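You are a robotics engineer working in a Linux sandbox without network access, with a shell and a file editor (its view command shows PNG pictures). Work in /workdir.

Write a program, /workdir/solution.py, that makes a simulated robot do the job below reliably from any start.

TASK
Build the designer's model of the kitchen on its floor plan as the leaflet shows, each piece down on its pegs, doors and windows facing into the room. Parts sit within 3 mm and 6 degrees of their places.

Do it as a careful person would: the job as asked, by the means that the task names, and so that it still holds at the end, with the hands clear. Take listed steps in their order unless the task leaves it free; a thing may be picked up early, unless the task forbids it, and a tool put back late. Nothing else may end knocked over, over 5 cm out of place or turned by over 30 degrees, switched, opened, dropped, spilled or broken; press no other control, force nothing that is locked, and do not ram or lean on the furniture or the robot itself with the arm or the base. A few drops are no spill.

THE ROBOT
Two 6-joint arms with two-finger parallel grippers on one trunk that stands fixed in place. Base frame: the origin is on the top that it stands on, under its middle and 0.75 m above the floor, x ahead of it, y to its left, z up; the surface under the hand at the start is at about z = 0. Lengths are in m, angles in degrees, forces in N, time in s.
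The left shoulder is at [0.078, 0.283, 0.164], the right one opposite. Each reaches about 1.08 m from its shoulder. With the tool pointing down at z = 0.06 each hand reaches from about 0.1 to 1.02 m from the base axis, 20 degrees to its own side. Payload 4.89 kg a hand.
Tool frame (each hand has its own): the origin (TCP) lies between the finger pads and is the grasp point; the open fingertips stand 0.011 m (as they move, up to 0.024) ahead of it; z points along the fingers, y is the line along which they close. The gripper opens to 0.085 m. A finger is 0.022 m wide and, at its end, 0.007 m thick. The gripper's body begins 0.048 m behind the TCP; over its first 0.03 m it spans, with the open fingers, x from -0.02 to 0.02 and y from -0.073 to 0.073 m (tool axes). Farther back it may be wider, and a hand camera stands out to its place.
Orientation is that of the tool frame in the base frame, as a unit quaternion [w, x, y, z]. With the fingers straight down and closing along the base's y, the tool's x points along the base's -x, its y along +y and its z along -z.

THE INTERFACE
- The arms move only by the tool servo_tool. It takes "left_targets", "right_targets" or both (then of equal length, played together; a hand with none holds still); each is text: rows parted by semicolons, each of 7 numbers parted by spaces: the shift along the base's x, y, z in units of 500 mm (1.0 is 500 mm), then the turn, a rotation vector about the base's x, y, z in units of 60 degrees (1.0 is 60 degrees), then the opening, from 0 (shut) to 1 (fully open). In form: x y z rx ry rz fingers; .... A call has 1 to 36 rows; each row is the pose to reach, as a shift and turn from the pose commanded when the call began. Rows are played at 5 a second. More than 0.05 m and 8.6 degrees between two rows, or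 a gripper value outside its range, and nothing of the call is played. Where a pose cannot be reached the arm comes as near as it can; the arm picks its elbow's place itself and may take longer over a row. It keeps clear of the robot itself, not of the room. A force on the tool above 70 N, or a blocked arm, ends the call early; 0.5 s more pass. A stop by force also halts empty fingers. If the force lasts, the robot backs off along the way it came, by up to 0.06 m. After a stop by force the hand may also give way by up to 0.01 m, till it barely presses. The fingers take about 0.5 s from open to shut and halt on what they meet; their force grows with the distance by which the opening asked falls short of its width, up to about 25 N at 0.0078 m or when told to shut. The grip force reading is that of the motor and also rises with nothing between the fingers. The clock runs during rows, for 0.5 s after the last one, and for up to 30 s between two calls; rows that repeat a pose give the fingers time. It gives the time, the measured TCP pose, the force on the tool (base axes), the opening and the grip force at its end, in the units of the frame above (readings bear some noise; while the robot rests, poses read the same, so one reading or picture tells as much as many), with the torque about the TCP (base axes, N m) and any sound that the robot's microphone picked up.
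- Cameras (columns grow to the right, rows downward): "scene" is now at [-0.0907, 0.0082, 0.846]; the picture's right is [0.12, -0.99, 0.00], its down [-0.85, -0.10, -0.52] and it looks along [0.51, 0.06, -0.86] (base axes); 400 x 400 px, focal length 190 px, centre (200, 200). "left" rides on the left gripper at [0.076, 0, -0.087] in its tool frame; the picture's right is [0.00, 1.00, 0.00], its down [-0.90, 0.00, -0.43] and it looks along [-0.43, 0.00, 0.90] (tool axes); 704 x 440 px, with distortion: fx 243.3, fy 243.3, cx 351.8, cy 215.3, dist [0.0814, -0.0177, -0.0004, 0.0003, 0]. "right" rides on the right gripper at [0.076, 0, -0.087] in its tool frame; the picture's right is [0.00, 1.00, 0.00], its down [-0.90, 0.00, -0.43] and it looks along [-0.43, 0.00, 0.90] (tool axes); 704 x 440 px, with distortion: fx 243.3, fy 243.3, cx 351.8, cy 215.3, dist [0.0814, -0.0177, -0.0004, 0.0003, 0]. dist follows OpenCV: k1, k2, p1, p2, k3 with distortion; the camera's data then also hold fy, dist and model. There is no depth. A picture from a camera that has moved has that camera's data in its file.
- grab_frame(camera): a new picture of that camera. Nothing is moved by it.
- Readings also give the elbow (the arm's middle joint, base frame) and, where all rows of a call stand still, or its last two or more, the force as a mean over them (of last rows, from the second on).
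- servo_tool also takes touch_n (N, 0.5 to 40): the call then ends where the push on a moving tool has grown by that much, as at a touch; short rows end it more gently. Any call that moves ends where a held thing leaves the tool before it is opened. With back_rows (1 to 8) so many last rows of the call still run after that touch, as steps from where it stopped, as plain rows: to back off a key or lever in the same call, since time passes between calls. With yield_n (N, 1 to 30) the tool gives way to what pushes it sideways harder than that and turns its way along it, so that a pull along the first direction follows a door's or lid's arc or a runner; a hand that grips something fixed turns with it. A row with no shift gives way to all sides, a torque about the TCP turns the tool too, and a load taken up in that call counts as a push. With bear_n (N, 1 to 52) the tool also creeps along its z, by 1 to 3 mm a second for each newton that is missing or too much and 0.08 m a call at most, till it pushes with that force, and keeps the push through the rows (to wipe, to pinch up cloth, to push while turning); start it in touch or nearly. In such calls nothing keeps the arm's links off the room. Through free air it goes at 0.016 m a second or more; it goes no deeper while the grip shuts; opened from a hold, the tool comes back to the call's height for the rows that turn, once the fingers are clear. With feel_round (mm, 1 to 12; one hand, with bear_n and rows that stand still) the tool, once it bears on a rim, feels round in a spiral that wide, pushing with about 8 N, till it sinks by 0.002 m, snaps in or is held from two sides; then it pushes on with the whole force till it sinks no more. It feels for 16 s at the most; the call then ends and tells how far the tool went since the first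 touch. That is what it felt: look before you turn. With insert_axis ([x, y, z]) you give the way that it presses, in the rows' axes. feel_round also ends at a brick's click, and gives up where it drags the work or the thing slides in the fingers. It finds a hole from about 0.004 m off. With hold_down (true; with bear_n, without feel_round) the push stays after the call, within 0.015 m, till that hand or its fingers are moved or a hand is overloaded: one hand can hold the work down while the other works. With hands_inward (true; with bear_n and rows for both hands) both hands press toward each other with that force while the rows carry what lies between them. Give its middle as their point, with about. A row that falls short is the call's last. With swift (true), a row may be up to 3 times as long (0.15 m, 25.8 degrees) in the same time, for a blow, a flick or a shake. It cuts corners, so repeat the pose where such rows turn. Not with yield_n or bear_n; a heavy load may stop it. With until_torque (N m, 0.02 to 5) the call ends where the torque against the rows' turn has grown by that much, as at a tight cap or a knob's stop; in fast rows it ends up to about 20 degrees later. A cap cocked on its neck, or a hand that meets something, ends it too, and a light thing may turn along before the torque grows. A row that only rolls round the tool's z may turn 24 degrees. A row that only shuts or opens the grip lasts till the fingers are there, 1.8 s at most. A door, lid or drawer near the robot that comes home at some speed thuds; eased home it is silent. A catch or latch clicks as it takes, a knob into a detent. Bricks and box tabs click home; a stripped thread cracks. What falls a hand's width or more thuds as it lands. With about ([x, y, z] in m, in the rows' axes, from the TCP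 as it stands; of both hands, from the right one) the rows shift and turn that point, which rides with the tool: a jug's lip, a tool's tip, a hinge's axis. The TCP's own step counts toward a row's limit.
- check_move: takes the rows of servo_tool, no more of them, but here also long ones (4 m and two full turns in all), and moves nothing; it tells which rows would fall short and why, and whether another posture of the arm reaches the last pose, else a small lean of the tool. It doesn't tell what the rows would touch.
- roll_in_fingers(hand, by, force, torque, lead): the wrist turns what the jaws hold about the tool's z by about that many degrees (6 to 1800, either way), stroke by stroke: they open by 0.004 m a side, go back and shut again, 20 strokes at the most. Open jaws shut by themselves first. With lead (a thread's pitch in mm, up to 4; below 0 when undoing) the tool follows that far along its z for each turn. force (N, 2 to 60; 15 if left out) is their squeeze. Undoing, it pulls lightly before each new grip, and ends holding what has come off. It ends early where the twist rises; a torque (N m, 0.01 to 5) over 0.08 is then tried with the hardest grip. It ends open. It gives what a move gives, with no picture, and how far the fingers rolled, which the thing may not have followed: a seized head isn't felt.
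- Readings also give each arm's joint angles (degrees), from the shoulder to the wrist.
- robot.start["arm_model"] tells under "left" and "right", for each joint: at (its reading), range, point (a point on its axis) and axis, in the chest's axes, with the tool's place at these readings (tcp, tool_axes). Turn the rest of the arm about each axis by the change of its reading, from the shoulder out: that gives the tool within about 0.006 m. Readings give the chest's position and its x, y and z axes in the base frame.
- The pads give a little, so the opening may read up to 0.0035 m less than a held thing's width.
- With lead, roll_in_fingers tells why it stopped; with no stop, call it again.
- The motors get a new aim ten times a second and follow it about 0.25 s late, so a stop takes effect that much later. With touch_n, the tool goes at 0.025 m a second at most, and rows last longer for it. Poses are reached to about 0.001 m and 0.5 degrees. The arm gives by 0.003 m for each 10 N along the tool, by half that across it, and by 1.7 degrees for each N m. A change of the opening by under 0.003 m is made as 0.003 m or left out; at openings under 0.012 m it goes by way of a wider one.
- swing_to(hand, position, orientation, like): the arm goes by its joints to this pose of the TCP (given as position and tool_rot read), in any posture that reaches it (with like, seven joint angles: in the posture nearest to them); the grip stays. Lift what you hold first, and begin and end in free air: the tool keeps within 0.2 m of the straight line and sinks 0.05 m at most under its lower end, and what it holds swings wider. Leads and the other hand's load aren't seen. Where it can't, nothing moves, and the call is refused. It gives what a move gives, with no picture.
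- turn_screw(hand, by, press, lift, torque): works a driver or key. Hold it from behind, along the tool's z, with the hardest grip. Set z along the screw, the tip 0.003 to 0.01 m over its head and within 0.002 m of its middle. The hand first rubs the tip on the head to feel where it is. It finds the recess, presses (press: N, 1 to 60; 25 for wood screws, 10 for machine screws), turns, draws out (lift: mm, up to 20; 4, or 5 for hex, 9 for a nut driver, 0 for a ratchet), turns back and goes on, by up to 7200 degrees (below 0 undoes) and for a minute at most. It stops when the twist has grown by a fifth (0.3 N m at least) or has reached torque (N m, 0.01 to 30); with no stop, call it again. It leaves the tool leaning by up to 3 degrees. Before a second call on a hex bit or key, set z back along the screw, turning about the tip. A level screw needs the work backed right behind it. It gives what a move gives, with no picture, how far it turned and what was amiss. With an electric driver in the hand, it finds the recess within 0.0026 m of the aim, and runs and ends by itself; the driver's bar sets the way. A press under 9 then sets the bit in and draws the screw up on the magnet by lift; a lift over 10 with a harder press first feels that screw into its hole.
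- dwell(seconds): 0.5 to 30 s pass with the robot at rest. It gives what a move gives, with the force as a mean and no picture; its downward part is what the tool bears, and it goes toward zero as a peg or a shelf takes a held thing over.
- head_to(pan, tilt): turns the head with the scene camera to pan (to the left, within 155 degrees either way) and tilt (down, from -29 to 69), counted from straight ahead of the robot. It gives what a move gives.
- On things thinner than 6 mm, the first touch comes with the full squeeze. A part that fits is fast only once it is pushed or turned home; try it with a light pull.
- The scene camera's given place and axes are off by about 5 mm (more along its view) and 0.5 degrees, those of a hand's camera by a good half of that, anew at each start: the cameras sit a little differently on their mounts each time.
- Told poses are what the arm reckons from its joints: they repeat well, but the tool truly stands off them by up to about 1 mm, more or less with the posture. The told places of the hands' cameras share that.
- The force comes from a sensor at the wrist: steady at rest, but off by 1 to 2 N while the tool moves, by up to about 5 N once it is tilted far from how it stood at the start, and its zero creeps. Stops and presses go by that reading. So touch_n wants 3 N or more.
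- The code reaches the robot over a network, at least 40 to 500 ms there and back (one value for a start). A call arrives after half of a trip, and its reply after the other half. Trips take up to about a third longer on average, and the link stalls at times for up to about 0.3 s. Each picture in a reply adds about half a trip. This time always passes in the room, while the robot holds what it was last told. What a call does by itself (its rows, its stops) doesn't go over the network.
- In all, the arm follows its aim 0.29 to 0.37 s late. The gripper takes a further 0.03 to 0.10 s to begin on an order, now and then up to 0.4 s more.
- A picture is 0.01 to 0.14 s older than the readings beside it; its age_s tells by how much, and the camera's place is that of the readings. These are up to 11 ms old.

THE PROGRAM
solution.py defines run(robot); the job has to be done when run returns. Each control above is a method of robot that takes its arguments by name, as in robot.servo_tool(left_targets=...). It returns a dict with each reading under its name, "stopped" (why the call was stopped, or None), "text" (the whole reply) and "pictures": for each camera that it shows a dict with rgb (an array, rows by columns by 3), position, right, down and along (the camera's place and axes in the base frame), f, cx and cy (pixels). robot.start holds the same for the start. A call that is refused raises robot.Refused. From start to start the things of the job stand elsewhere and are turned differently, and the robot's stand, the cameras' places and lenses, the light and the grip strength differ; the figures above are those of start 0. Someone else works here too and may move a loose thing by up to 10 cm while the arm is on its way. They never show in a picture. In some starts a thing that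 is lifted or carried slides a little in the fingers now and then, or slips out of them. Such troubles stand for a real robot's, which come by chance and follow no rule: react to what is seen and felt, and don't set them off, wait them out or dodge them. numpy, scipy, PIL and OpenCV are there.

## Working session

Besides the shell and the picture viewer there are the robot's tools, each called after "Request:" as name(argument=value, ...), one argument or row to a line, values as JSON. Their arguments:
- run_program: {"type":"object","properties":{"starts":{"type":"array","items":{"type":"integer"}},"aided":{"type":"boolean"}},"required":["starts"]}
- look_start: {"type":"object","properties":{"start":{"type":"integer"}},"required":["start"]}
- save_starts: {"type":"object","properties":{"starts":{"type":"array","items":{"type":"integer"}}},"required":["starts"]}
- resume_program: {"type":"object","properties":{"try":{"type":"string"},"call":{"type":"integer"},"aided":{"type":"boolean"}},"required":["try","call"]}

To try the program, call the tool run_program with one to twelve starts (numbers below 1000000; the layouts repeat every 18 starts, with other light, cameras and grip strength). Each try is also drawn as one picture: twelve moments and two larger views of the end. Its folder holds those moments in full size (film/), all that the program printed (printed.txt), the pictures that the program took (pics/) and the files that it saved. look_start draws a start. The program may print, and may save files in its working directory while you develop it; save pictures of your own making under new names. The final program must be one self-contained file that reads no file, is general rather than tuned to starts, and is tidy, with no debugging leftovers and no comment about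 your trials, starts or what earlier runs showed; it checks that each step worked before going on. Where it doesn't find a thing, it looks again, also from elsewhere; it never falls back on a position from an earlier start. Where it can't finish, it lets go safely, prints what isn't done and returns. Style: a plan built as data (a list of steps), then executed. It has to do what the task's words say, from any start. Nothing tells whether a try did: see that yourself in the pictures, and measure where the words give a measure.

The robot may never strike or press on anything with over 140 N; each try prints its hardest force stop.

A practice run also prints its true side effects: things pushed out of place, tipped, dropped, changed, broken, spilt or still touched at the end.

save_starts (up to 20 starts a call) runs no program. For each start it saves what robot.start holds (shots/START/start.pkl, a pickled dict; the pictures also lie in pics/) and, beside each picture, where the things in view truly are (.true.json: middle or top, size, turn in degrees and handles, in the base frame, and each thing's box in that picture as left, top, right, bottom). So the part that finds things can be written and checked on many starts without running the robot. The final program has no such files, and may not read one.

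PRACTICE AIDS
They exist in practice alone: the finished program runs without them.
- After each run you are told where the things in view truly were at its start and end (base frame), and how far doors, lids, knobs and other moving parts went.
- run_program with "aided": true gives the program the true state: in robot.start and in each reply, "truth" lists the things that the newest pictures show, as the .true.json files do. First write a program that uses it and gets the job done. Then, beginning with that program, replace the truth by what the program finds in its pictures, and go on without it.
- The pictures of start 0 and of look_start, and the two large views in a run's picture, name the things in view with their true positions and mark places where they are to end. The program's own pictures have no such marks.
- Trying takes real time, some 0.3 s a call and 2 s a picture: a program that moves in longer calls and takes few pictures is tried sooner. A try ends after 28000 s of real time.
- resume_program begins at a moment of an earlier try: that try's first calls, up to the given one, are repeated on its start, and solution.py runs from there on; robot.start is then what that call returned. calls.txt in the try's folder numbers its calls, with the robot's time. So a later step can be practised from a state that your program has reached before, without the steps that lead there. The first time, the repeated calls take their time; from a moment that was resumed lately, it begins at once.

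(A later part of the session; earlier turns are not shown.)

```bash
cd /workdir; ls; ls dev | head -100; wc -l dev/m_*.py; cat dev/build.sh
```

```text
alltruth.txt
dev
o.png
pics
runs
shots
solution.py
start0
P0.pkl
brief.sh
build.sh
cal.pkl
cand0.pkl
cand1.pkl
cand10.pkl
cand11.pkl
cand12.pkl
cand13.pkl
cand14.pkl
cand15.pkl
cand16.pkl
cand17.pkl
cand2.pkl
cand3.pkl
cand4.pkl
cand5.pkl
cand6.pkl
cand7.pkl
cand8.pkl
cand9.pkl
contacts.pkl
det0.pkl
det1.pkl
det10.pkl
det11.pkl
det12.pkl
det13.pkl
det14.pkl
det15.pkl
det16.pkl
det17.pkl
det2.pkl
det3.pkl
det4.pkl
det5.pkl
det6.pkl
det7.pkl
det8.pkl
det9.pkl
dry.py
dryall.sh
dv.py
e1.py
e2.py
e3.py
e4.py
e5.py
e6.py
e7.py
ed.py
ex1.py
ex2.py
ex3.py
found0.pkl
found1.pkl
found10.pkl
found11.pkl
found12.pkl
found13.pkl
found14.pkl
found15.pkl
found16.pkl
found17.pkl
found2.pkl
found3.pkl
found4.pkl
found5.pkl
found6.pkl
found7.pkl
found8.pkl
found9.pkl
m_arm.py
m_base.py
m_body.py
m_detect.py
m_face.py
m_find.py
m_floor.py
m_grip.py
m_hand.py
m_kit.py
m_lean.py
m_move.py
m_plan.py
m_site.py
m_solid.py
m_view.py
m_work.py
mkres.py
mlib.py
mounts.pkl
old
prof.py
rp.py
selfgap.pkl
show.sh
t1.py
t10.py
   145 dev/m_arm.py
    71 dev/m_base.py
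   115 dev/m_body.py
   162 dev/m_detect.py
   101 dev/m_face.py
   154 dev/m_find.py
    75 dev/m_floor.py
   158 dev/m_grip.py
   278 dev/m_hand.py
   148 dev/m_kit.py
    74 dev/m_lean.py
    75 dev/m_move.py
   166 dev/m_plan.py
   233 dev/m_site.py
    96 dev/m_solid.py
   335 dev/m_view.py
   170 dev/m_work.py
  2556 total
#!/bin/bash
# usage: build.sh [extra files]; concatenates the modules into solution.py
cd /workdir/dev
cat $(for m in base solid body view kit floor face detect lean arm plan grip site move find hand work; do [ -f m_$m.py ] && echo m_$m.py; done) "$@" > ../solution.py
python -c "import ast;ast.parse(open('/workdir/solution.py').read())"
```

```bash
cd /workdir; cat dev/m_base.py dev/m_solid.py dev/m_kit.py
```

```text
import collections
import contextlib
import functools
import heapq
import itertools
from dataclasses import dataclass, field, replace

import cv2
import numpy as np
from scipy import ndimage
from scipy.spatial.transform import Rotation

# ----------------------------------------------------------------------------
# Geometry.  A pose is a 4 x 4 matrix; lengths are in m and angles in degrees.
# ----------------------------------------------------------------------------

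MM = 0.001
X, Y, Z = np.eye(3)


def turn(rotvec):
    return Rotation.from_rotvec(np.radians(rotvec)).as_matrix()


def rotvec_of(matrix):
    return np.degrees(Rotation.from_matrix(matrix[:3, :3]).as_rotvec())


def pose(position=(0, 0, 0), axes=np.eye(3)):
    result = np.eye(4)
    result[:3, :3], result[:3, 3] = axes, position
    return result


def flat_pose(x, y, z, yaw):
    return pose((x, y, z), turn(yaw * Z))


def inv(frame):
    return pose(-frame[:3, :3].T @ frame[:3, 3], frame[:3, :3].T)


def apply(frame, points):
    return np.asarray(points) @ frame[:3, :3].T + frame[:3, 3]


def shifted(frame, shift):
    return pose(frame[:3, 3] + shift, frame[:3, :3])


def yaw_of(frame):
    return np.degrees(np.arctan2(frame[1, 0], frame[0, 0]))


def wrap(angle):
    return (angle + 180) % 360 - 180


def unit(vectors):
    return vectors / np.maximum(np.linalg.norm(vectors, axis=-1, keepdims=True), 1e-12)


def cross(a, b):
    return np.array([a[1] * b[2] - a[2] * b[1], a[2] * b[0] - a[0] * b[2], a[0] * b[1] - a[1] * b[0]])


def spaced(start, end, step):
    """Points from start to end, at most a step apart."""
    way = np.subtract(end, start)
    count = max(int(np.ceil(np.sqrt(way @ way) / step)), 1)
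    return start + np.arange(count + 1)[:, None] / count * way


CORNERS = np.array(list(itertools.product((-1, 1), repeat=3)))


class Boxes:
    """A set of turned boxes: their middles, axes and half sizes."""

    def __init__(self, middles=(), axes=(), halves=()):
        self.middles = np.reshape(middles, (-1, 3))
        self.axes = np.reshape(axes, (-1, 3, 3))
        self.halves = np.reshape(halves, (-1, 3))

    @classmethod
    def spanning(cls, *spans):
        """Boxes from (x0, x1, y0, y1, z0, z1), given in mm."""
        ends = np.reshape(spans, (-1, 3, 2)) * MM
        return cls(ends.mean(2), [np.eye(3)] * len(ends), np.ptp(ends, axis=2) / 2)

    def __len__(self):
        return len(self.middles)

    def __add__(self, other):
        return Boxes(*(np.concatenate([getattr(self, name), getattr(other, name)])
                       for name in ("middles", "axes", "halves")))

    def __getitem__(self, index):
        return Boxes(self.middles[index], self.axes[index], self.halves[index])

    def at(self, frame):
        return Boxes(apply(frame, self.middles), frame[:3, :3] @ self.axes, self.halves)

    def grown(self, margin):
        return Boxes(self.middles, self.axes, self.halves + margin)

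    def widened(self, margin):
        """The boxes grown sideways only."""
        return Boxes(self.middles, self.axes, self.halves + margin * np.sqrt(np.maximum(1 - self.axes[:, 2] ** 2, 0)))

    def corners(self):
        return self.middles[:, None] + (CORNERS * self.halves[:, None]) @ self.axes.transpose(0, 2, 1)

    def distances(self, points):
        """Distance of each point from each box, as boxes by points."""
        local = (np.reshape(points, (1, -1, 3)) - self.middles[:, None]) @ self.axes
        return np.linalg.norm(np.maximum(np.abs(local) - self.halves[:, None], 0), axis=2)

    def hide(self, eye, points):
        """Which of the points lie behind or inside a box, as seen from the eye."""
        origin = (eye - self.middles)[:, None] @ self.axes
        ways = (points - eye) @ self.axes + 1e-12
        near = (-np.sign(ways) * self.halves[:, None] - origin) / ways
        far = (np.sign(ways) * self.halves[:, None] - origin) / ways
        enter, leave = near.max(2), far.min(2)
        return ((enter < leave) & (enter < 1) & (leave > 0)).any(0)

    def gap(self, other, enough=0.05):
        """The least gap to the other boxes, below zero where they overlap."""
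        if not len(self) or not len(other):
            return enough
        reach = np.linalg.norm(self.halves, axis=1)
        theirs, mine = np.nonzero(other.distances(self.middles) - reach < enough)
        if not len(mine):
            return enough
        first, second = self.axes[mine].transpose(0, 2, 1), other.axes[theirs].transpose(0, 2, 1)
        crossed = unit(np.cross(first[:, :, None], second[:, None]).reshape(-1, 9, 3))
        ways = np.concatenate([first, second, crossed], axis=1)
        apart = np.abs(ways @ (other.middles[theirs] - self.middles[mine])[:, :, None])
        apart -= np.abs(ways @ self.axes[mine]) @ self.halves[mine][:, :, None]
        apart -= np.abs(ways @ other.axes[theirs]) @ other.halves[theirs][:, :, None]
        apart[np.linalg.norm(ways, axis=2) < 0.5] = -np.inf
        return min(enough, apart.max(axis=1).min())


@dataclass
class Balls:
    """A set of balls, which stands for the round links of an arm."""
    middles: np.ndarray
    radii: np.ndarray

    def __add__(self, other):
        return Balls(np.vstack([self.middles, other.middles]), np.r_[self.radii, other.radii])

    def gap(self, other):
        if isinstance(other, Boxes):
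            return (other.distances(self.middles) - self.radii).min(initial=1.0)
        apart = np.linalg.norm(self.middles[:, None] - other.middles, axis=2)
        return (apart - self.radii[:, None] - other.radii).min()

    def hide(self, eye, points):
        """Which of the points lie behind the links, whose joints show slimmer than the room that they take."""
        ways, offsets = unit(points - eye), self.middles - eye
        along = ways @ offsets.T
        aside = (offsets ** 2).sum(1) - along ** 2
        before = along < np.linalg.norm(points - eye, axis=1)[:, None]
        return ((aside < (0.6 * self.radii + 0.019) ** 2) & (along > 0) & before).any(1)


# ----------------------------------------------------------------------------
# The kit and the plan, in mm.  The floor plan's frame lies under the plate's middle, with x to the
# right and y to the back wall; a piece's frame lies under its middle and, once built, has those axes.
# ----------------------------------------------------------------------------

PLATE_SPAN, PLATE_TOP, SHEET_INSET, PEG = (-178, 178, -131, 131), 20, 0.85, 6
NEAR, RIGHT, LEFT = (0, -1, 0), (1, 0, 0), (-1, 0, 0)


def pair(x, y, about=(0, 0)):
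    return (about[0] - x, about[1] - y), (about[0] + x, about[1] + y)


def peg_boxes(places, height):
    return Boxes.spanning(*[(x - 2, x + 2, y - 2, y + 2, height, height + PEG) for x, y in places])


def spots(columns, rows, width, height):
    """Marks of one size on a face, as seen from outside: to the right of its middle line, and up."""
    return tuple((x, y, width, height) for x in columns for y in rows)


@dataclass(frozen=True, eq=False)
class Kind:
    """A kind of piece."""
    name: str
    size: tuple
    holes: tuple
    pegs: tuple = ()
    front: tuple = None      # the side with doors or windows
    marks: tuple = ()        # the dark knobs, seams and panes on that side
    parts: tuple = ()        # its blocks, if it is more than one plain block
    fittings: tuple = ()     # what else stands out from it
    lopsided: bool = False   # it has no front, but its pegs or blocks tell one end from the other
    speckled: bool = None    # whether it is, where that alone tells it from another kind
    round: bool = False
    racked: bool = False     # it comes standing on a peg strip

    def half(self):
        return np.multiply(self.size, MM / 2)

    def middle(self):
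        return self.half * Z

    def hole_points(self):
        return np.array([(x, y, 0) for x, y in self.holes]) * MM

    def blocks(self):
        x, y, z = self.size
        return Boxes.spanning(*(self.parts or [(-x / 2, x / 2, -y / 2, y / 2, 0, z)]))

    def solid(self):
        return self.blocks + peg_boxes(self.pegs, self.size[2]) + Boxes.spanning(*self.fittings)

    def outline(self):
        if self.round:
            return Outline.of_drum(self.half[0], (self.size[2] - 1) * MM)
        return Outline.of_blocks(self.blocks, self.solid)

    @property
    def free_turns(self):
        """The turns about its upright axis that leave it the same."""
        return range(0, 360, 30) if self.round else (0,) if self.front or self.lopsided else (0, 180)


CHEST = Kind("drawer chest", (79, 33, 50), pair(25, 0), pair(25, 0, (0, 7.5)), NEAR,
             spots((-19.7, 19.7), (12, 26.3, 40.6), 8, 2))
FRIDGE = Kind("fridge", (50, 42, 98), pair(14, 0), pair(14, 0), NEAR, ((-14, 60.5, 10, 16), (-4, 51, 1, 94)))
NICHE = Kind("beadboard niche", (79, 18, 27), pair(25, 0), pair(25, 0), NEAR,
             spots(range(-36, 37, 4), (13.5,), 0.5, 27))
CUPBOARD = Kind("fridge cupboard", (50, 42, 32), pair(14, 0), (), NEAR, spots((-4, 4), (5.7,), 2, 2) + ((0, 16, 0.3, 30),))
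PANTRY = Kind("pantry", (27, 33, 125), pair(0, 8), ((0, 0),), NEAR, spots((0,), (43.5, 55.5), 2, 2))
CHINA = Kind("china cupboard", (79, 22, 47), pair(25, 0, (0, 2)), (), NEAR,
             spots((-29.6, -9.9, 9.9, 29.6), (23.5,), 13.5, 40))
CROWN = Kind("crown molding", (136, 33, 12), pair(54.5, 0), speckled=False)
KNEE_WALL = Kind("knee wall", (106, 20, 58), pair(35, 0), pair(35, 0))
ISLAND_BASE = Kind("island base", (48, 118, 43), pair(0, 40), pair(0, 40), RIGHT,
                   spots((-38.7, 0, 38.7), (36.6,), 6.5, 2) + spots((-38.7, 0, 38.7), (27.5,), 2, 2))
SINK_UNIT = Kind("sink unit", (32, 133, 41), pair(0, 45), pair(0, 45), RIGHT,
                 spots((-49.8, -16.6, 16.6, 49.8), (34.8,), 6, 2) + spots((-49.8, -16.6, 16.6, 49.8), (25.7,), 2, 2))
BALUSTRADE = Kind("balustrade", (106, 12, 52), pair(35, 0), lopsided=True,
                  parts=((-41, 53, -6, 6, 42.5, 52), (-53, 53, -7, 7, 0, 10), (-53, -41, -6, 6, 10, 58)),
                  fittings=((-41, 52, -2, 2, 10, 42.5),))
ISLAND_TOP = Kind("island top", (55, 126, 10), pair(0, 40))
COUNTER = Kind("sink counter", (34, 135, 10), pair(0, 45), pair(0, 7, (-2, 48)), lopsided=True, speckled=True,
               fittings=((-15, -1, -2, 2, 10, 24),))
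BIN = Kind("pedal bin", (16, 16, 23), ((0, 0),), round=True)
MICROWAVE = Kind("microwave", (20, 28, 17), pair(0, 7), (), RIGHT,
                 spots((-13.2, 6, 13.2), (8.5,), 1.6, 17) + spots((0,), (1, 16), 28, 2))
ARCH = Kind("arch", (116, 12, 140), pair(48, 0), racked=True,
            parts=((-58, 58, -6, 6, 113, 140), (-58, -38, -6, 6, 0, 113), (38, 58, -6, 6, 0, 113)),
            fittings=((-38, 38, -5.5, 5.5, 100, 113),))
HUTCH_WALL = Kind("hutch wall", (224, 12, 140), pair(85, 0), racked=True)
PATIO_WALL = Kind("patio door wall", (12, 236, 125), pair(0, 90), (), LEFT, spots((-27, 27), (56.5,), 50, 99), racked=True)
WINDOW_WALL = Kind("window wall", (12, 236, 110), pair(0, 90), (), RIGHT, spots((-75.5, -45.5, -15.5), (80,), 26, 32),
                   racked=True)


@dataclass(frozen=True, eq=False)
class Step:
    """Put a piece of a kind down on its pegs, with its frame at a point of the floor plan's frame."""
    number: int              # the leaflet's; steps of one number may come in any order
    kind: Kind
    at: tuple

    @property
    def pose(self):
        return pose(np.multiply(self.at, MM))

    @property
    def footprint(self):
        (x, y, _), (width, depth, _) = self.at, self.kind.size
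        return x - width / 2, x + width / 2, y - depth / 2, y + depth / 2

    def rests_on(self, other):
        return other.at[2] < self.at[2] and self.kind.blocks.at(self.pose).gap(other.kind.solid.at(other.pose)) < -MM


PLAN = [
    Step(2, CHEST, (89.4, 95.3, 20)),
    Step(2, FRIDGE, (-6, 90.8, 20)),
    Step(3, NICHE, (89.4, 102.8, 70)),
    Step(3, CUPBOARD, (-6, 90.8, 118)),
    Step(4, PANTRY, (35, 95.3, 20)),
    Step(4, CHINA, (89.4, 100.8, 97)),
    Step(4, PANTRY, (143.9, 95.3, 20)),
    Step(5, CROWN, (89.4, 95.3, 145)),
    Step(6, KNEE_WALL, (104.6, -109, 20)),
    Step(6, ISLAND_BASE, (-32.8, -55.2, 20)),
    Step(6, SINK_UNIT, (-140.6, -51.2, 20)),
    Step(7, BALUSTRADE, (104.6, -109, 78)),
    Step(7, ISLAND_TOP, (-32.8, -55.2, 63)),
    Step(7, COUNTER, (-140.6, -51.2, 61)),
    Step(8, BIN, (-139.8, 61.8, 20)),
    Step(8, MICROWAVE, (-142.6, -3.2, 71)),
    Step(9, HUTCH_WALL, (59.3, 119, 20)),
    Step(9, ARCH, (-113.3, 119, 20)),
    Step(10, PATIO_WALL, (165.1, -6, 20)),
    Step(10, WINDOW_WALL, (-165.1, -6, 20)),
]
```

```bash
cd /workdir; cat dev/m_site.py dev/m_move.py
```

```text
# ----------------------------------------------------------------------------
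# What stands on the table
# ----------------------------------------------------------------------------

PLATE = Boxes.spanning((*PLATE_SPAN, 0, PLATE_TOP))
PLATE_PEGS = peg_boxes([np.add(step.at[:2], hole) for step in PLAN if step.at[2] == PLATE_TOP for hole in step.kind.holes], PLATE_TOP)
TABLE_SPAN, TABLE_EDGE = (-0.2, 0.8, -0.66, 0.66), -0.1
MOST_VIEWS, TALL = 50, 60


@functools.lru_cache(maxsize=None)
def model_outline(built):
    """The plate, the footprints that are still bare, and the pieces of the steps that are done."""
    bare = [step.footprint for step in PLAN if step.at[2] == PLATE_TOP and step not in built]
    plate = plate_outline(bare)
    plate.solid = PLATE
    return sum((step.kind.outline.at(step.pose) for step in built), plate)


class Site:
    def __init__(self, floor, leaflet, views):
        self.floor, self.leaflet, self.views = floor, LEAFLET_SOLID.at(leaflet), views
        self.built, self.loose, self.bare_racks = (), [], Boxes()
        self.doubtful = []       # weak finds, which may be worth a closer look
        self.phantoms = []       # finds that a closer look proved false
        self.lost = []           # pieces that have gone from where they were
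        self.alarms = []         # the kinds that seemed to have moved, and from where
        self.suspects = set()    # the built steps whose pieces may have left their places
        self.floor_lost = self.searched = False

    @property
    def model(self):
        return model_outline(self.built)

    def sights(self, but=None):
        """What may hide something from a camera."""
        return self.leaflet + self.model.solid.at(self.floor) + solid_of(p for p in self.loose if p is not but)

    def things(self, but=None):
        """What an arm has to keep clear of."""
        racks = sum((piece.rack for piece in self.loose), self.bare_racks)
        return self.sights(but) + racks + PLATE_PEGS.at(self.floor) + HEAD_POST

    def missing(self):
        """The kinds of the pieces that are neither built nor known to lie somewhere."""
        kinds = [step.kind for step in PLAN if step not in self.built]
        for piece in self.loose:
            kinds.remove(piece.kind)
        return kinds

    def wanted(self, needed):
        """The missing kinds that can't wait: the needed one, those that were lost, and those tall enough to be run into."""
        return [kind for kind in self.missing()
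                if kind is needed or kind.size[2] > TALL or any(piece.kind is kind for piece in self.lost)]

    def on_plate(self, point):
        return PLATE.at(self.floor).distances(point * [1, 1, 0]).min() < 10 * MM

    def may_be(self, piece):
        """Whether a find is a new one, and stands where there is room for it."""
        model = sum((step.kind.blocks.at(step.pose) for step in self.built), PLATE).at(self.floor)
        return (piece.middle[0] > TABLE_EDGE and piece.fits_among(self.loose)
                and not piece.overlaps(self.leaflet + model + HEAD_POST)
                and not any(false.kind is piece.kind and np.linalg.norm(false.middle - piece.middle) < 12 * MM
                            for false in self.phantoms))

    def candidates(self, kind, grid, lying):
        """Where the views suggest a piece of a kind: as it is laid out or, with lying, in any other way."""
        rests = [(RACK_TOP * kind.racked, np.eye(3))]
        if lying:
            rests += itertools.product((0, (PLATE_TOP + 2) * MM), (np.eye(3), turn(90 * X), turn(90 * Y)))
        former = [piece for piece in self.lost if piece.kind is kind]
        fallen, found = any(piece.tumbled for piece in former), []
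        for index, (level, attitude) in enumerate(rests):
            pieces = [Piece(kind, frame, level=index == 0, tumbled=fallen or index > 0)
                      for frame in guesses(kind, self.views, grid, level, attitude)]
            pieces = [p for p in pieces if self.may_be(p) and (level > RACK_TOP) == self.on_plate(p.middle)]
            found += pieces[:5 if lying else 14]
        for piece in former:
            if np.linalg.norm(piece.middle[:2] - grid.mean((0, 1))) < 0.05:
                found += filter(self.may_be, [*self.perches(piece), *self.leanings(piece)])
        return with_variants(found)

    def leanings(self, piece):
        """How a piece may have come to lean on something near its last place."""
        spot = piece.middle * [1, 1, 0] + 0.03 * Z
        views = nearest_views(self.views, spot, 4)
        if len(views) < 2:
            return []
        known = sum((other.kind.outline.at(other.pose) for other in self.loose), self.model.at(self.floor))
        frames = leaning_guesses(piece.kind, views, grid_over(*span_round(spot, 0.135)), self.things(), known)
        return [Piece(piece.kind, frame, level=False, tumbled=True) for frame in frames]

    def perches(self, piece):
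        """How a piece may have come to rest right under its last pose: flat, or tilted by a peg."""
        kind, things = piece.kind, self.things() + BOUNDS
        tilts = np.degrees(np.arctan(PEG * MM / kind.half[[1, 0]]))[:, None] * [X, Y]
        for tilt, x, y in itertools.product((0 * X, *tilts, *-tilts), (0, -7 * MM, 7 * MM), (0, -7 * MM, 7 * MM)):
            frame = nudged(piece.pose @ pose(kind.middle), np.r_[x, y, 0, tilt]) @ pose(-kind.middle)
            drops = np.arange(-2 * MM, kind.solid.at(frame).corners()[..., 2].min() + 2 * MM, 4 * MM)
            rests = (Piece(kind, shifted(frame, -drop * Z), level=False, tumbled=piece.tumbled) for drop in drops)
            yield from itertools.islice((rest for rest in rests if rest.solid.gap(things) < 2 * MM), 2)

    def detect(self, span, lying):
        """Look through the views for the missing pieces in a span of the table."""
        grid, wanted = grid_over(*span), self.missing()
        candidates = [piece for kind in dict.fromkeys(wanted) for piece in self.candidates(kind, grid, lying)]
        chosen, self.doubtful = choose_pieces(candidates, wanted, self.views, self.sights(), self.may_be)
        for piece in chosen:
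            piece.sure = piece.share > SURE_SHARE and not piece.tumbled
        self.loose += chosen

    def refit(self, piece, views):
        """Give a piece that pose near its own which some views bear out best."""
        self.loose.remove(piece)
        kind, others = piece.kind, self.sights()
        grid = grid_over(*span_round(piece.middle, kind.half.max() + 0.06))
        places = guesses(kind, views, grid, max(piece.middle[2] - abs(piece.up @ kind.half), 0), piece.attitude, 6)
        rivals = with_variants(replace(piece, pose=place, faced=False) for place in [piece.pose, *places])
        for find in [piece, *rivals]:
            fit_loose(find, views, others)
            find.share *= self.may_be(find)
        best = max(rivals, key=lambda rival: rival.share * (np.linalg.norm(rival.middle - piece.middle) < 0.05))
        if best.share > piece.share + 0.02:
            vars(piece).update(vars(best))
        self.loose.append(piece)

    def next_unsure(self):
        """The tallest find that wants a closer look, else the best weak one of a missing kind; or None."""
        unsure = [piece for piece in self.loose if not piece.sure]
        if unsure:
            return max(unsure, key=lambda piece: piece.middle[2])
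        for piece in self.doubtful:
            if piece.share > FAINT_SHARE and piece.kind in self.missing() and self.may_be(piece):
                self.loose.append(piece)
                return piece
        return None

    def headroom(self):
        """The height over which a hand can meet no piece whose place is still unknown."""
        kinds = self.missing() + [piece.kind for piece in self.loose if not piece.sure]
        return max((kind.size[2] * MM + 0.035 for kind in kinds), default=0.0)

    def take(self, piece):
        self.loose = [other for other in self.loose if other is not piece]
        self.bare_racks += piece.rack
        for view in self.views:
            view.free &= view.uncovered([piece.solid])

    def lose(self, piece):
        """Give up what was known of a piece's place, and the views that still show it there."""
        self.views = []
        self.take(piece)
        self.lost.append(piece)

    def doubt(self, piece):
        """Keep a piece's place only as a guess, which fresh views have to bear out."""
        self.lose(piece)
        self.loose.append(piece)
        piece.sure = False

    def note(self, view):
        """Keep a view, and let it confirm and sharpen the poses of the loose pieces near it."""
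        def near(piece, reach):
            return piece.sure and np.linalg.norm(piece.middle - view.eye) < reach and nearest_views([view], piece.middle, 1)

        excused = [kind for kind, eye in self.alarms if np.linalg.norm(eye - view.eye) < 0.02]
        moved = [piece for piece in self.loose
                 if piece.kind not in excused and near(piece, 0.34) and has_moved(piece, view, self.sights(piece))]
        for piece in moved:
            self.alarms.append((piece.kind, view.eye))
            self.doubt(piece)
        self.views = self.views[1 - MOST_VIEWS:] + [view]
        if moved:
            raise Trouble(f"the {moved[0].kind.name} isn't where it was")
        for piece in self.loose:
            if near(piece, 0.27):
                fit_loose(piece, self.views, self.sights(piece))

    def fit_model(self, views, floor, cargo=Boxes()):
        others = cargo.grown(2 * MM) + self.leaflet + solid_of(self.loose)
        return fit_pose(self.model, views, floor, (3 * MM, 3 * MM, MM, 0.2, 0.2, 1), (6, 4, 2.5, 1.5, 1.5), others)

    def register(self, view, cargo, follow):
        """Move a view's camera to where the model says that it is; with follow, move the model first.

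        Returns the move, and suspects the built pieces whose edges don't show.
        """
        fit = self.fit_model([view], self.floor, cargo)
        self.floor_lost = fit.share < 0.5
        if self.floor_lost:
            raise Trouble("the floor plan isn't where it was")
        end = len(self.model.points)
        for step in reversed(self.built):
            start = end - len(step.kind.outline.points)
            hits, end = fit.hits[(start <= fit.index) & (fit.index < end)], start
            if len(hits) >= 40 and hits.mean() < 0.25:
                self.suspects.add(step)
        if follow:
            self.floor = flat_pose(*fit.pose[:2, 3], 0, yaw_of(fit.pose))
        move = self.floor @ inv(fit.pose)
        view.camera = move @ view.camera
        return move

    def find_floor(self, views):
        """Find the plate again, near where it was."""
        size = np.ptp(np.reshape(PLATE_SPAN, (2, 2)), axis=1)
        places = spot_tops(views, grid_over(*span_round(self.floor[:3, 3], 0.34)), PLATE_TOP * MM, *size, 6)
        places = [place @ flat_pose(0, 0, 0, 180 * (place[:3, 0] @ self.floor[:3, 0] < 0)) for place in places]
        fit = max((self.fit_model(views, place) for place in [self.floor, *places]), key=lambda fit: fit.share)
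        self.floor, self.floor_lost = flat_pose(*fit.pose[:2, 3], 0, yaw_of(fit.pose)), fit.share < 0.5

    def blind_spots(self, arms):
        """Bare places round the plate, those that the views show least first."""
        spots = np.array([(x, y + self.floor[1, 3], 0.015) for x in np.arange(-0.03, 0.71, 0.04) for y in np.arange(-0.52, 0.53, 0.04)])
        spots = spots[np.min([np.linalg.norm(spots[:, :2] - arm.shoulder[:2], axis=1) for arm in arms], axis=0) > 0.12]
        spots = spots[self.things().distances(spots * [1, 1, 0]).min(0) > 0.015]
        seen = sum((view.shows(view.project(spots)) * ~self.sights().hide(view.eye, spots)
                    / ((spots - view.eye) ** 2).sum(1) for view in self.views), np.zeros(len(spots)))
        return spots[np.argsort(seen)]

    def resting_places(self, piece, attitude):
        """Poses for a piece in an attitude, on bare places near it that leave room for the fingers."""
        half = np.abs(attitude @ piece.kind.half)
        spots = np.array([(x, y, 0) for x in np.arange(0.275, 0.7, 0.025) for y in np.arange(-0.5, 0.51, 0.025)])
        things = self.things(piece)
        room = things.distances(spots + 10 * MM * Z).min(0) - np.hypot(*half[:2])
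        awkward = np.linalg.norm(spots - piece.middle, axis=1) + 5 * np.maximum(0.045 - room, 0)
        resting = pose(half[2] * Z, attitude) @ pose(-piece.kind.middle)
        places = [flat_pose(*spot, yaw) @ resting for spot in spots[np.argsort(awkward)[:24:4]] for yaw in range(0, 360, 30)]
        return [place for place in places if piece.kind.solid.at(place).gap(things) > 0.012]


# ----------------------------------------------------------------------------
# Getting about with two arms
# ----------------------------------------------------------------------------

CARRY_PACE, WALL_PACE = 0.55, 0.2


class Mover:
    def __init__(self, robot):
        self.robot, self.site = robot, None
        self.arms = right, left = Arm(robot, "right"), Arm(robot, "left")
        right.other, left.other = left, right

    def room(self, arm, other_tool=None, opening=None):
        """An arm's room, with the other arm at a pose and the fingers at an opening, or as they stand."""
        things = self.site.things() + arm.other.cargo.at(arm.other.tool if other_tool is None else other_tool)
        room = Room(arm, things, other_tool, arm.cargo, arm.width if arm.load else opening or arm.opening)
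        room.allow(arm.aim, other_tool is None)
        return room

    def way(self, arm, goal):
        """A low way for a load, or one above all pieces for an empty hand; or None."""
        return self.room(arm).way(arm.aim, goal, 0 if arm.load else SAFE_HEIGHT)

    def go(self, arm, goal):
        if np.allclose(arm.aim[:3, 3], goal[:3, 3], atol=MM) and np.allclose(arm.aim, goal, atol=0.01):
            return
        way = self.way(arm, goal)
        if way is None:
            raise Trouble(f"the {arm.side} arm finds no way")
        pace = (WALL_PACE if arm.load.piece.kind.racked else CARRY_PACE) if arm.load else 1
        try:
            for corner in way:
                arm.move(corner, pace)
        except Blocked:
            arm.barred += [] if arm.load else [goal]
            raise

    def rise(self, arm):
        """Go straight up till the hand and its load are clear of all things."""
        end = self.room(arm).above(arm.aim)
        if end[2, 3] > arm.aim[2, 3]:
            arm.move(end, 0.2 if arm.load else 0.4)

    def waiting_pose(self, arm, park):
        """Where an arm can wait while the other one goes to a park: where it is, or at a park of its own; or None."""
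        other = arm.other
        if np.allclose(other.aim, park, atol=0.01) or self.way(other, park) is not None:
            return arm.aim
        return next((own for own in arm.parks if not arm.load and self.way(arm, own) is not None
                     and self.room(other, own).way(other.aim, park, SAFE_HEIGHT) is not None), None)

    def make_way(self, arm, park):
        """Send the other arm to a park; this one draws back first if it is in the way."""
        waiting = self.waiting_pose(arm, park)
        if waiting is None:
            raise Trouble(f"the {arm.other.side} arm can't make way")
        self.go(arm, waiting)
        self.go(arm.other, park)

    def gets_to(self, arm, goal, park, opening=None):
        """Whether the other arm can go to a park, and this one's empty hand then to a goal."""
        waiting = self.waiting_pose(arm, park)
        return waiting is not None and self.room(arm, park, opening).way(waiting, goal, SAFE_HEIGHT) is not None

    def parks(self, arm):
        """The parks that the other arm can go to."""
        return (park for park in arm.other.parks if self.waiting_pose(arm, park) is not None)

    def send_off(self, arm):
        """Send the other arm to the first park that it can go to."""
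        for park in itertools.islice(self.parks(arm), 1):
            self.make_way(arm, park)
```

```bash
cd /workdir; cat dev/m_find.py dev/m_work.py
```

```text
# ----------------------------------------------------------------------------
# Looking
# ----------------------------------------------------------------------------

NEAR_LOOKS, WIDE_LOOKS = (0.15, 0.19, 0.24, 0.3), (0.24, 0.3, 0.36)


class GivingUp(Exception):
    """The job can't be finished."""


def survey_poses(arm):
    """Poses from which an arm sees the plate at several yaws, and those for its side of the table."""
    side = arm.inward
    over_plate = [tool_pose((0.34, 0, 0.28), 0, 10 * Y), tool_pose((0.33, -0.02 * side, 0.19), -90 * side),
                  tool_pose((0.33, 0.02 * side, 0.19), 90 * side), tool_pose((0.27, -0.03 * side, 0.24), 180)]
    along_side = []
    for x, yaw, lean, z in ((0.25, 90, 25, 0.27), (0.42, 90, 25, 0.28), (0.58, 90, 25, 0.31),
                            (0.54, 0, 25, 0.32), (0.45, -90, 0, 0.27), (0.25, -90, 0, 0.26)):
        y = 0.268 * x - 0.297 - WRIST_BEHIND_TCP * np.sin(np.radians(lean))
        along_side.append(tool_pose((x, side * y, z), side * yaw, -side * lean * X))
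    return over_plate, along_side


def face_points(kind, frame, normals):
    """Points spread over some sides of a piece at a pose, with their normals."""
    spread = np.array(list(itertools.product((-0.9, 0, 0.9), repeat=2)))
    points = [kind.middle + normal * (kind.half + 0.5 * MM) + np.insert(part, np.abs(normal).argmax(), 0) * kind.half
              for normal in normals for part in spread]
    return apply(frame, points), np.repeat(normals, len(spread), axis=0) @ frame[:3, :3].T


def patch_round(spot, reach, height):
    """Points of a level square round a spot."""
    steps = np.linspace(-reach, reach, 5)
    return spot * [1, 1, 0] + [(x, y, height) for x in steps for y in steps]


class Finder(Mover):
    def survey(self):
        """Find the plate, the leaflet and the pieces."""
        for arm in self.arms:
            arm.move(shifted(arm.aim, (0.33 - arm.aim[2, 3]) * Z))
        self.arms[1].move(tool_pose((0.5, 0.33, 0.33), 0))
        views = []
        for arm in self.arms:
            first, own = self.study_plate(arm)
            for tool in survey_poses(arm)[1]:
                arm.move(tool)
                own.append(arm.look())
            second = calibrate(own, first.floor, first.mount, (3, 2))
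            _, floor, arm.mount = second if second.share > first.share - 0.1 else first
            for view in own:
                view.camera = nudged(view.told, arm.mount)
            views += own
        self.site = Site(floor, find_leaflet(views, floor), views)
        self.site.detect(TABLE_SPAN, False)

    def study_plate(self, arm):
        """Look at the plate from several yaws, which also tells how the arm's camera sits on its mount."""
        for shift, enough in ((0, 0, 0), 0.88), ((0.03, 0, 0.05), 0.82), ((-0.03, 0, 0.09), 0.7):
            views = []
            for tool in survey_poses(arm)[0]:
                arm.move(shifted(tool, shift))
                views.append(arm.look())
            calibration = find_plate(views)
            if calibration.share > enough:
                return calibration, views
        raise GivingUp("the floor plan can't be found")

    def look_at(self, points, normals, distances, views, blockers):
        """Add to some views one of points that face along normals, from a good new place; returns whether there is one."""
        site, eyes = self.site, [view.eye for view in views]
        arms = sorted(self.arms, key=lambda arm: np.linalg.norm(arm.shoulder - points.mean(0)), reverse=len(eyes) == 3)
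        for arm in arms:
            for park in self.parks(arm):
                vantages = self.room(arm, park).vantages(points, normals, blockers, distances, eyes, site.headroom())
                for tool in itertools.islice(vantages, 5):
                    if self.gets_to(arm, tool, park):
                        self.make_way(arm, park)
                        self.go(arm, tool)
                        views.append(arm.look())
                        site.note(views[-1])
                        return True
        return False

    def look_over_plate(self):
        site, views = self.site, []
        for _ in range(3):
            self.look_at(patch_round(site.floor[:3, 3], 0.13, 0.05), Z, WIDE_LOOKS, views, site.sights())
        return views

    def examine(self, piece):
        """Look closely at an unsure find, and keep or drop it."""
        site, views = self.site, []
        points, normals = face_points(piece.kind, piece.pose, (X, Y, Z, -X, -Y, -Z))
        for count in 1, 2, 3:
            self.look_at(points, normals, NEAR_LOOKS, views, site.sights(piece))
            if count > 1:
                site.refit(piece, views or site.views)
                if abs(piece.share - LEAST_SHARE) > 0.06:
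                    break
        piece.sure = piece.share > LEAST_SHARE
        if not piece.sure:
            site.loose.remove(piece)
            site.phantoms.append(piece)

    def verify(self):
        for piece in itertools.islice(iter(self.site.next_unsure, None), len(PLAN)):
            self.examine(piece)

    def search(self, spot, needed):
        """Look round a spot for the missing pieces, however they lie."""
        site, points, views = self.site, patch_round(spot, 0.09, 0.03), []
        while site.wanted(needed) and len(views) < 4 and self.look_at(points, Z, WIDE_LOOKS, views, site.sights()):
            if len(views) % 2 == 0:
                site.detect(span_round(spot, 0.22), True)
                self.verify()

    def find_pieces(self, needed=None):
        """Look for the wanted pieces: where they were last, then all over the table."""
        site, searched = self.site, []

        def search_at(spots):
            for spot in spots:
                if site.wanted(needed) and all(np.linalg.norm((spot - former)[:2]) > 0.15 for former in searched):
                    searched.append(spot)
                    self.search(spot, needed)

        self.verify()
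        search_at([piece.middle for piece in site.lost])
        if site.wanted(needed):
            site.detect(TABLE_SPAN, True)
            self.verify()
            spots = site.blind_spots(self.arms)
            search_at(sorted(spots, key=lambda spot: min((np.linalg.norm(spot - piece.middle) for piece in site.lost), default=0)))
        site.lost, site.doubtful, site.phantoms, site.searched = [], [], [], True

    def face(self, piece):
        """Look at a piece till it is clear which way round it lies, or five looks have not told."""
        site, views = self.site, []
        while not piece.faced:
            face_piece(piece, site.views, site.sights(piece))
            points, normals = [], []
            for frame, face in itertools.product(lookalikes(piece), telling_faces(piece)):
                marked = face.points[face.pattern > 0.2]
                marked = marked[np.linspace(0, len(marked) - 1, 12).astype(int)] + MM * face.normal
                points += list(apply(frame, marked))
                normals += [frame[:3, :3] @ face.normal] * len(marked)
            if piece.faced or len(views) == 5 or not self.look_at(np.array(points), np.array(normals), NEAR_LOOKS[:3],
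                                                                  views, site.sights()):
                return


# ----------------------------------------------------------------------------
# Carrying out the plan
# ----------------------------------------------------------------------------

TRIES, GOOD_GRIP = 14, 0.55


class Builder(Handler):
    def mend(self):
        """After a trouble: note what has dropped, empty the hands, lift them clear and find what has moved."""
        site = self.site
        for arm in self.arms:
            if arm.dropped:
                piece = Piece(arm.load.piece.kind, arm.tool @ arm.load.hold, tumbled=True)
                arm.load = None
                site.lose(piece)
            self.rise(arm)
        if self.holder:
            self.send_off(self.holder)
            self.put_aside(self.holder)
        if site.floor_lost:
            site.find_floor(self.look_over_plate())
        self.check([])
        if site.lost or not site.searched:
            self.find_pieces()

    @property
    def holder(self):
        return next((arm for arm in self.arms if arm.load), None)

    def plan_step(self, piece, step):
        """The best transfer of an upright piece to a step's place, or None; and the merit of its grip."""
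        goals = [self.site.floor @ step.pose @ flat_pose(0, 0, 0, yaw) for yaw in step.kind.free_turns]
        transfer = self.plan(piece, grips_for(step.kind, tuple(Z)), goals, self.site.floor[:3, 3])
        return transfer, transfer.grip.merit(step.kind, (piece.pose, transfer.goal)) if transfer else -np.inf

    def fetch(self, step):
        """Take the piece for a step, or first move it to where it can be gripped better, or another off the plate."""
        site, kind = self.site, step.kind
        for _ in range(2):
            if kind not in [piece.kind for piece in site.loose] or not all(piece.sure for piece in site.loose):
                self.find_pieces(kind)
        pieces = [piece for piece in site.loose if piece.kind is kind or site.on_plate(piece.middle)]
        if not any(piece.kind is kind for piece in pieces):
            raise GivingUp(f"the {kind.name} can't be found")
        piece = min(pieces, key=lambda piece: (piece.kind is kind, np.linalg.norm(piece.middle - site.floor[:3, 3])))
        self.face(piece)
        transfer, merit = self.plan_step(piece, step) if piece.kind is kind and piece.up[2] > 0 else (None, 0)
        if transfer and (kind.racked or piece in self.restaged or piece.faced and (
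                merit > GOOD_GRIP or merit > self.plan_step(Piece(kind, transfer.goal), step)[1] - 0.2)):
            self.pick(piece, transfer)
        elif self.restage(piece):
            self.restaged.append(piece)
        elif transfer:
            self.pick(piece, transfer)
        else:
            self.shunned = []
            site.doubt(piece)
            raise Trouble(f"the {piece.kind.name} can't be taken")

    def stands(self, step, views):
        """Whether a step's piece is down on its pegs, as far as views, and more of them if need be, can tell."""
        site, kind, views = self.site, step.kind, list(views)
        others = model_outline(tuple(done for done in site.built if done is not step)).solid.at(site.floor)
        place = site.floor @ step.pose
        points, normals = face_points(kind, place, (X, Y, Z, -X, -Y))
        for looks_left in 3, 2, 1, 0:
            fit = fit_pose(kind.outline, views, place, np.repeat([2 * MM, 1.5], 3), (5, 3, 2, 1.5), others, kind.middle)
            if fit.merit > FAINT_SHARE and is_seated(kind, fit.pose, place):
                return True
            if looks_left and self.look_at(points, normals, NEAR_LOOKS, views, others + site.leaflet):
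                site.register(views[-1], Boxes(), False)
        return fit.count < 25

    def check(self, views):
        """Open the suspected steps again whose pieces have left their places; what bears a piece hasn't."""
        site = self.site
        for step in site.built:
            site.suspects |= {step for suspect in site.suspects if step.rests_on(suspect)}
        for step in reversed(site.built):
            if step in site.suspects and not any(done.rests_on(step) for done in site.built) and not self.stands(step, views):
                print(f"The {step.kind.name} isn't down on its pegs.")
                site.built = tuple(done for done in site.built if done is not step)
                site.lose(Piece(step.kind, site.floor @ step.pose @ pose(PEG * MM * Z), tumbled=True))
                views = []
        site.suspects = set()

    def place(self, arm, step):
        """Seat the load, let go of it and see that it stays."""
        site = self.site
        self.seat(arm, step)
        self.let_go(arm)
        site.built += (step,)
        site.suspects.add(step)
        self.shunned, self.restaged, arm.barred, arm.other.barred = [], [], [], []
        self.rise(arm)
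        view = arm.look()
        site.register(view, Boxes(), True)
        self.check([view])

    def inspect(self):
        """Look the whole model over."""
        site, views = self.site, self.look_over_plate()
        for view in views:
            site.register(view, Boxes(), view is views[0])
        site.suspects = set(site.built)
        self.check(views)

    def ordered(self, plan):
        """The steps in the leaflet's order; of one number, those last whose pieces will stand in a shoulder's sweep."""
        def hinders(step):
            solid = step.kind.solid.at(self.site.floor @ step.pose)
            return solid.distances([arm.shoulder for arm in self.arms]).min() < SHOULDER_SWEEP

        return sorted(plan, key=lambda step: (step.number, hinders(step)))

    def advance(self, steps):
        """Mend what is amiss, then work on the first open step; returns whether the whole model stands."""
        self.mend()
        step = next((step for step in steps if step not in self.site.built), None)
        if step is None:
            self.inspect()
            return len(self.site.built) == len(steps)
        self.fetch(step)
        if self.holder:
            self.place(self.holder, step)
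        return False

    def carry_out(self, plan):
        steps, tries = self.ordered(plan), collections.Counter()
        while tries[len(self.site.built)] < TRIES:
            tries[len(self.site.built)] += 1
            try:
                if self.advance(steps):
                    return
            except (Trouble, self.robot.Refused) as trouble:
                print(f"Trouble: {trouble}.")
        raise GivingUp("the troubles can't be mended")

    def finish(self):
        """Put down what a hand still holds, and take both hands away."""
        for arm in self.arms:
            with contextlib.suppress(Trouble, self.robot.Refused):
                if arm.load and not arm.dropped:
                    self.put_aside(arm)
            with contextlib.suppress(Trouble, self.robot.Refused):
                if arm.load and not arm.dropped:
                    arm.play(arm.between(arm.aim, shifted(arm.aim, -arm.aim[2, 3] * Z), 3 * MM, 1), touch_n=3)
            with contextlib.suppress(Trouble, self.robot.Refused):
                if arm.load:
                    self.let_go(arm)
                self.rise(arm)
        for arm in self.arms:
            with contextlib.suppress(Trouble, self.robot.Refused):
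                self.send_off(arm)


def run(robot):
    builder = Builder(robot)
    try:
        builder.survey()
        builder.carry_out(PLAN)
    except Exception as reason:
        print(f"Stopped: {reason}.")
    if builder.site:
        builder.finish()
    undone = [step.kind.name for step in PLAN if not builder.site or step not in builder.site.built]
    print(f"Not in place: {', '.join(undone)}." if undone else "The kitchen is built.")
```

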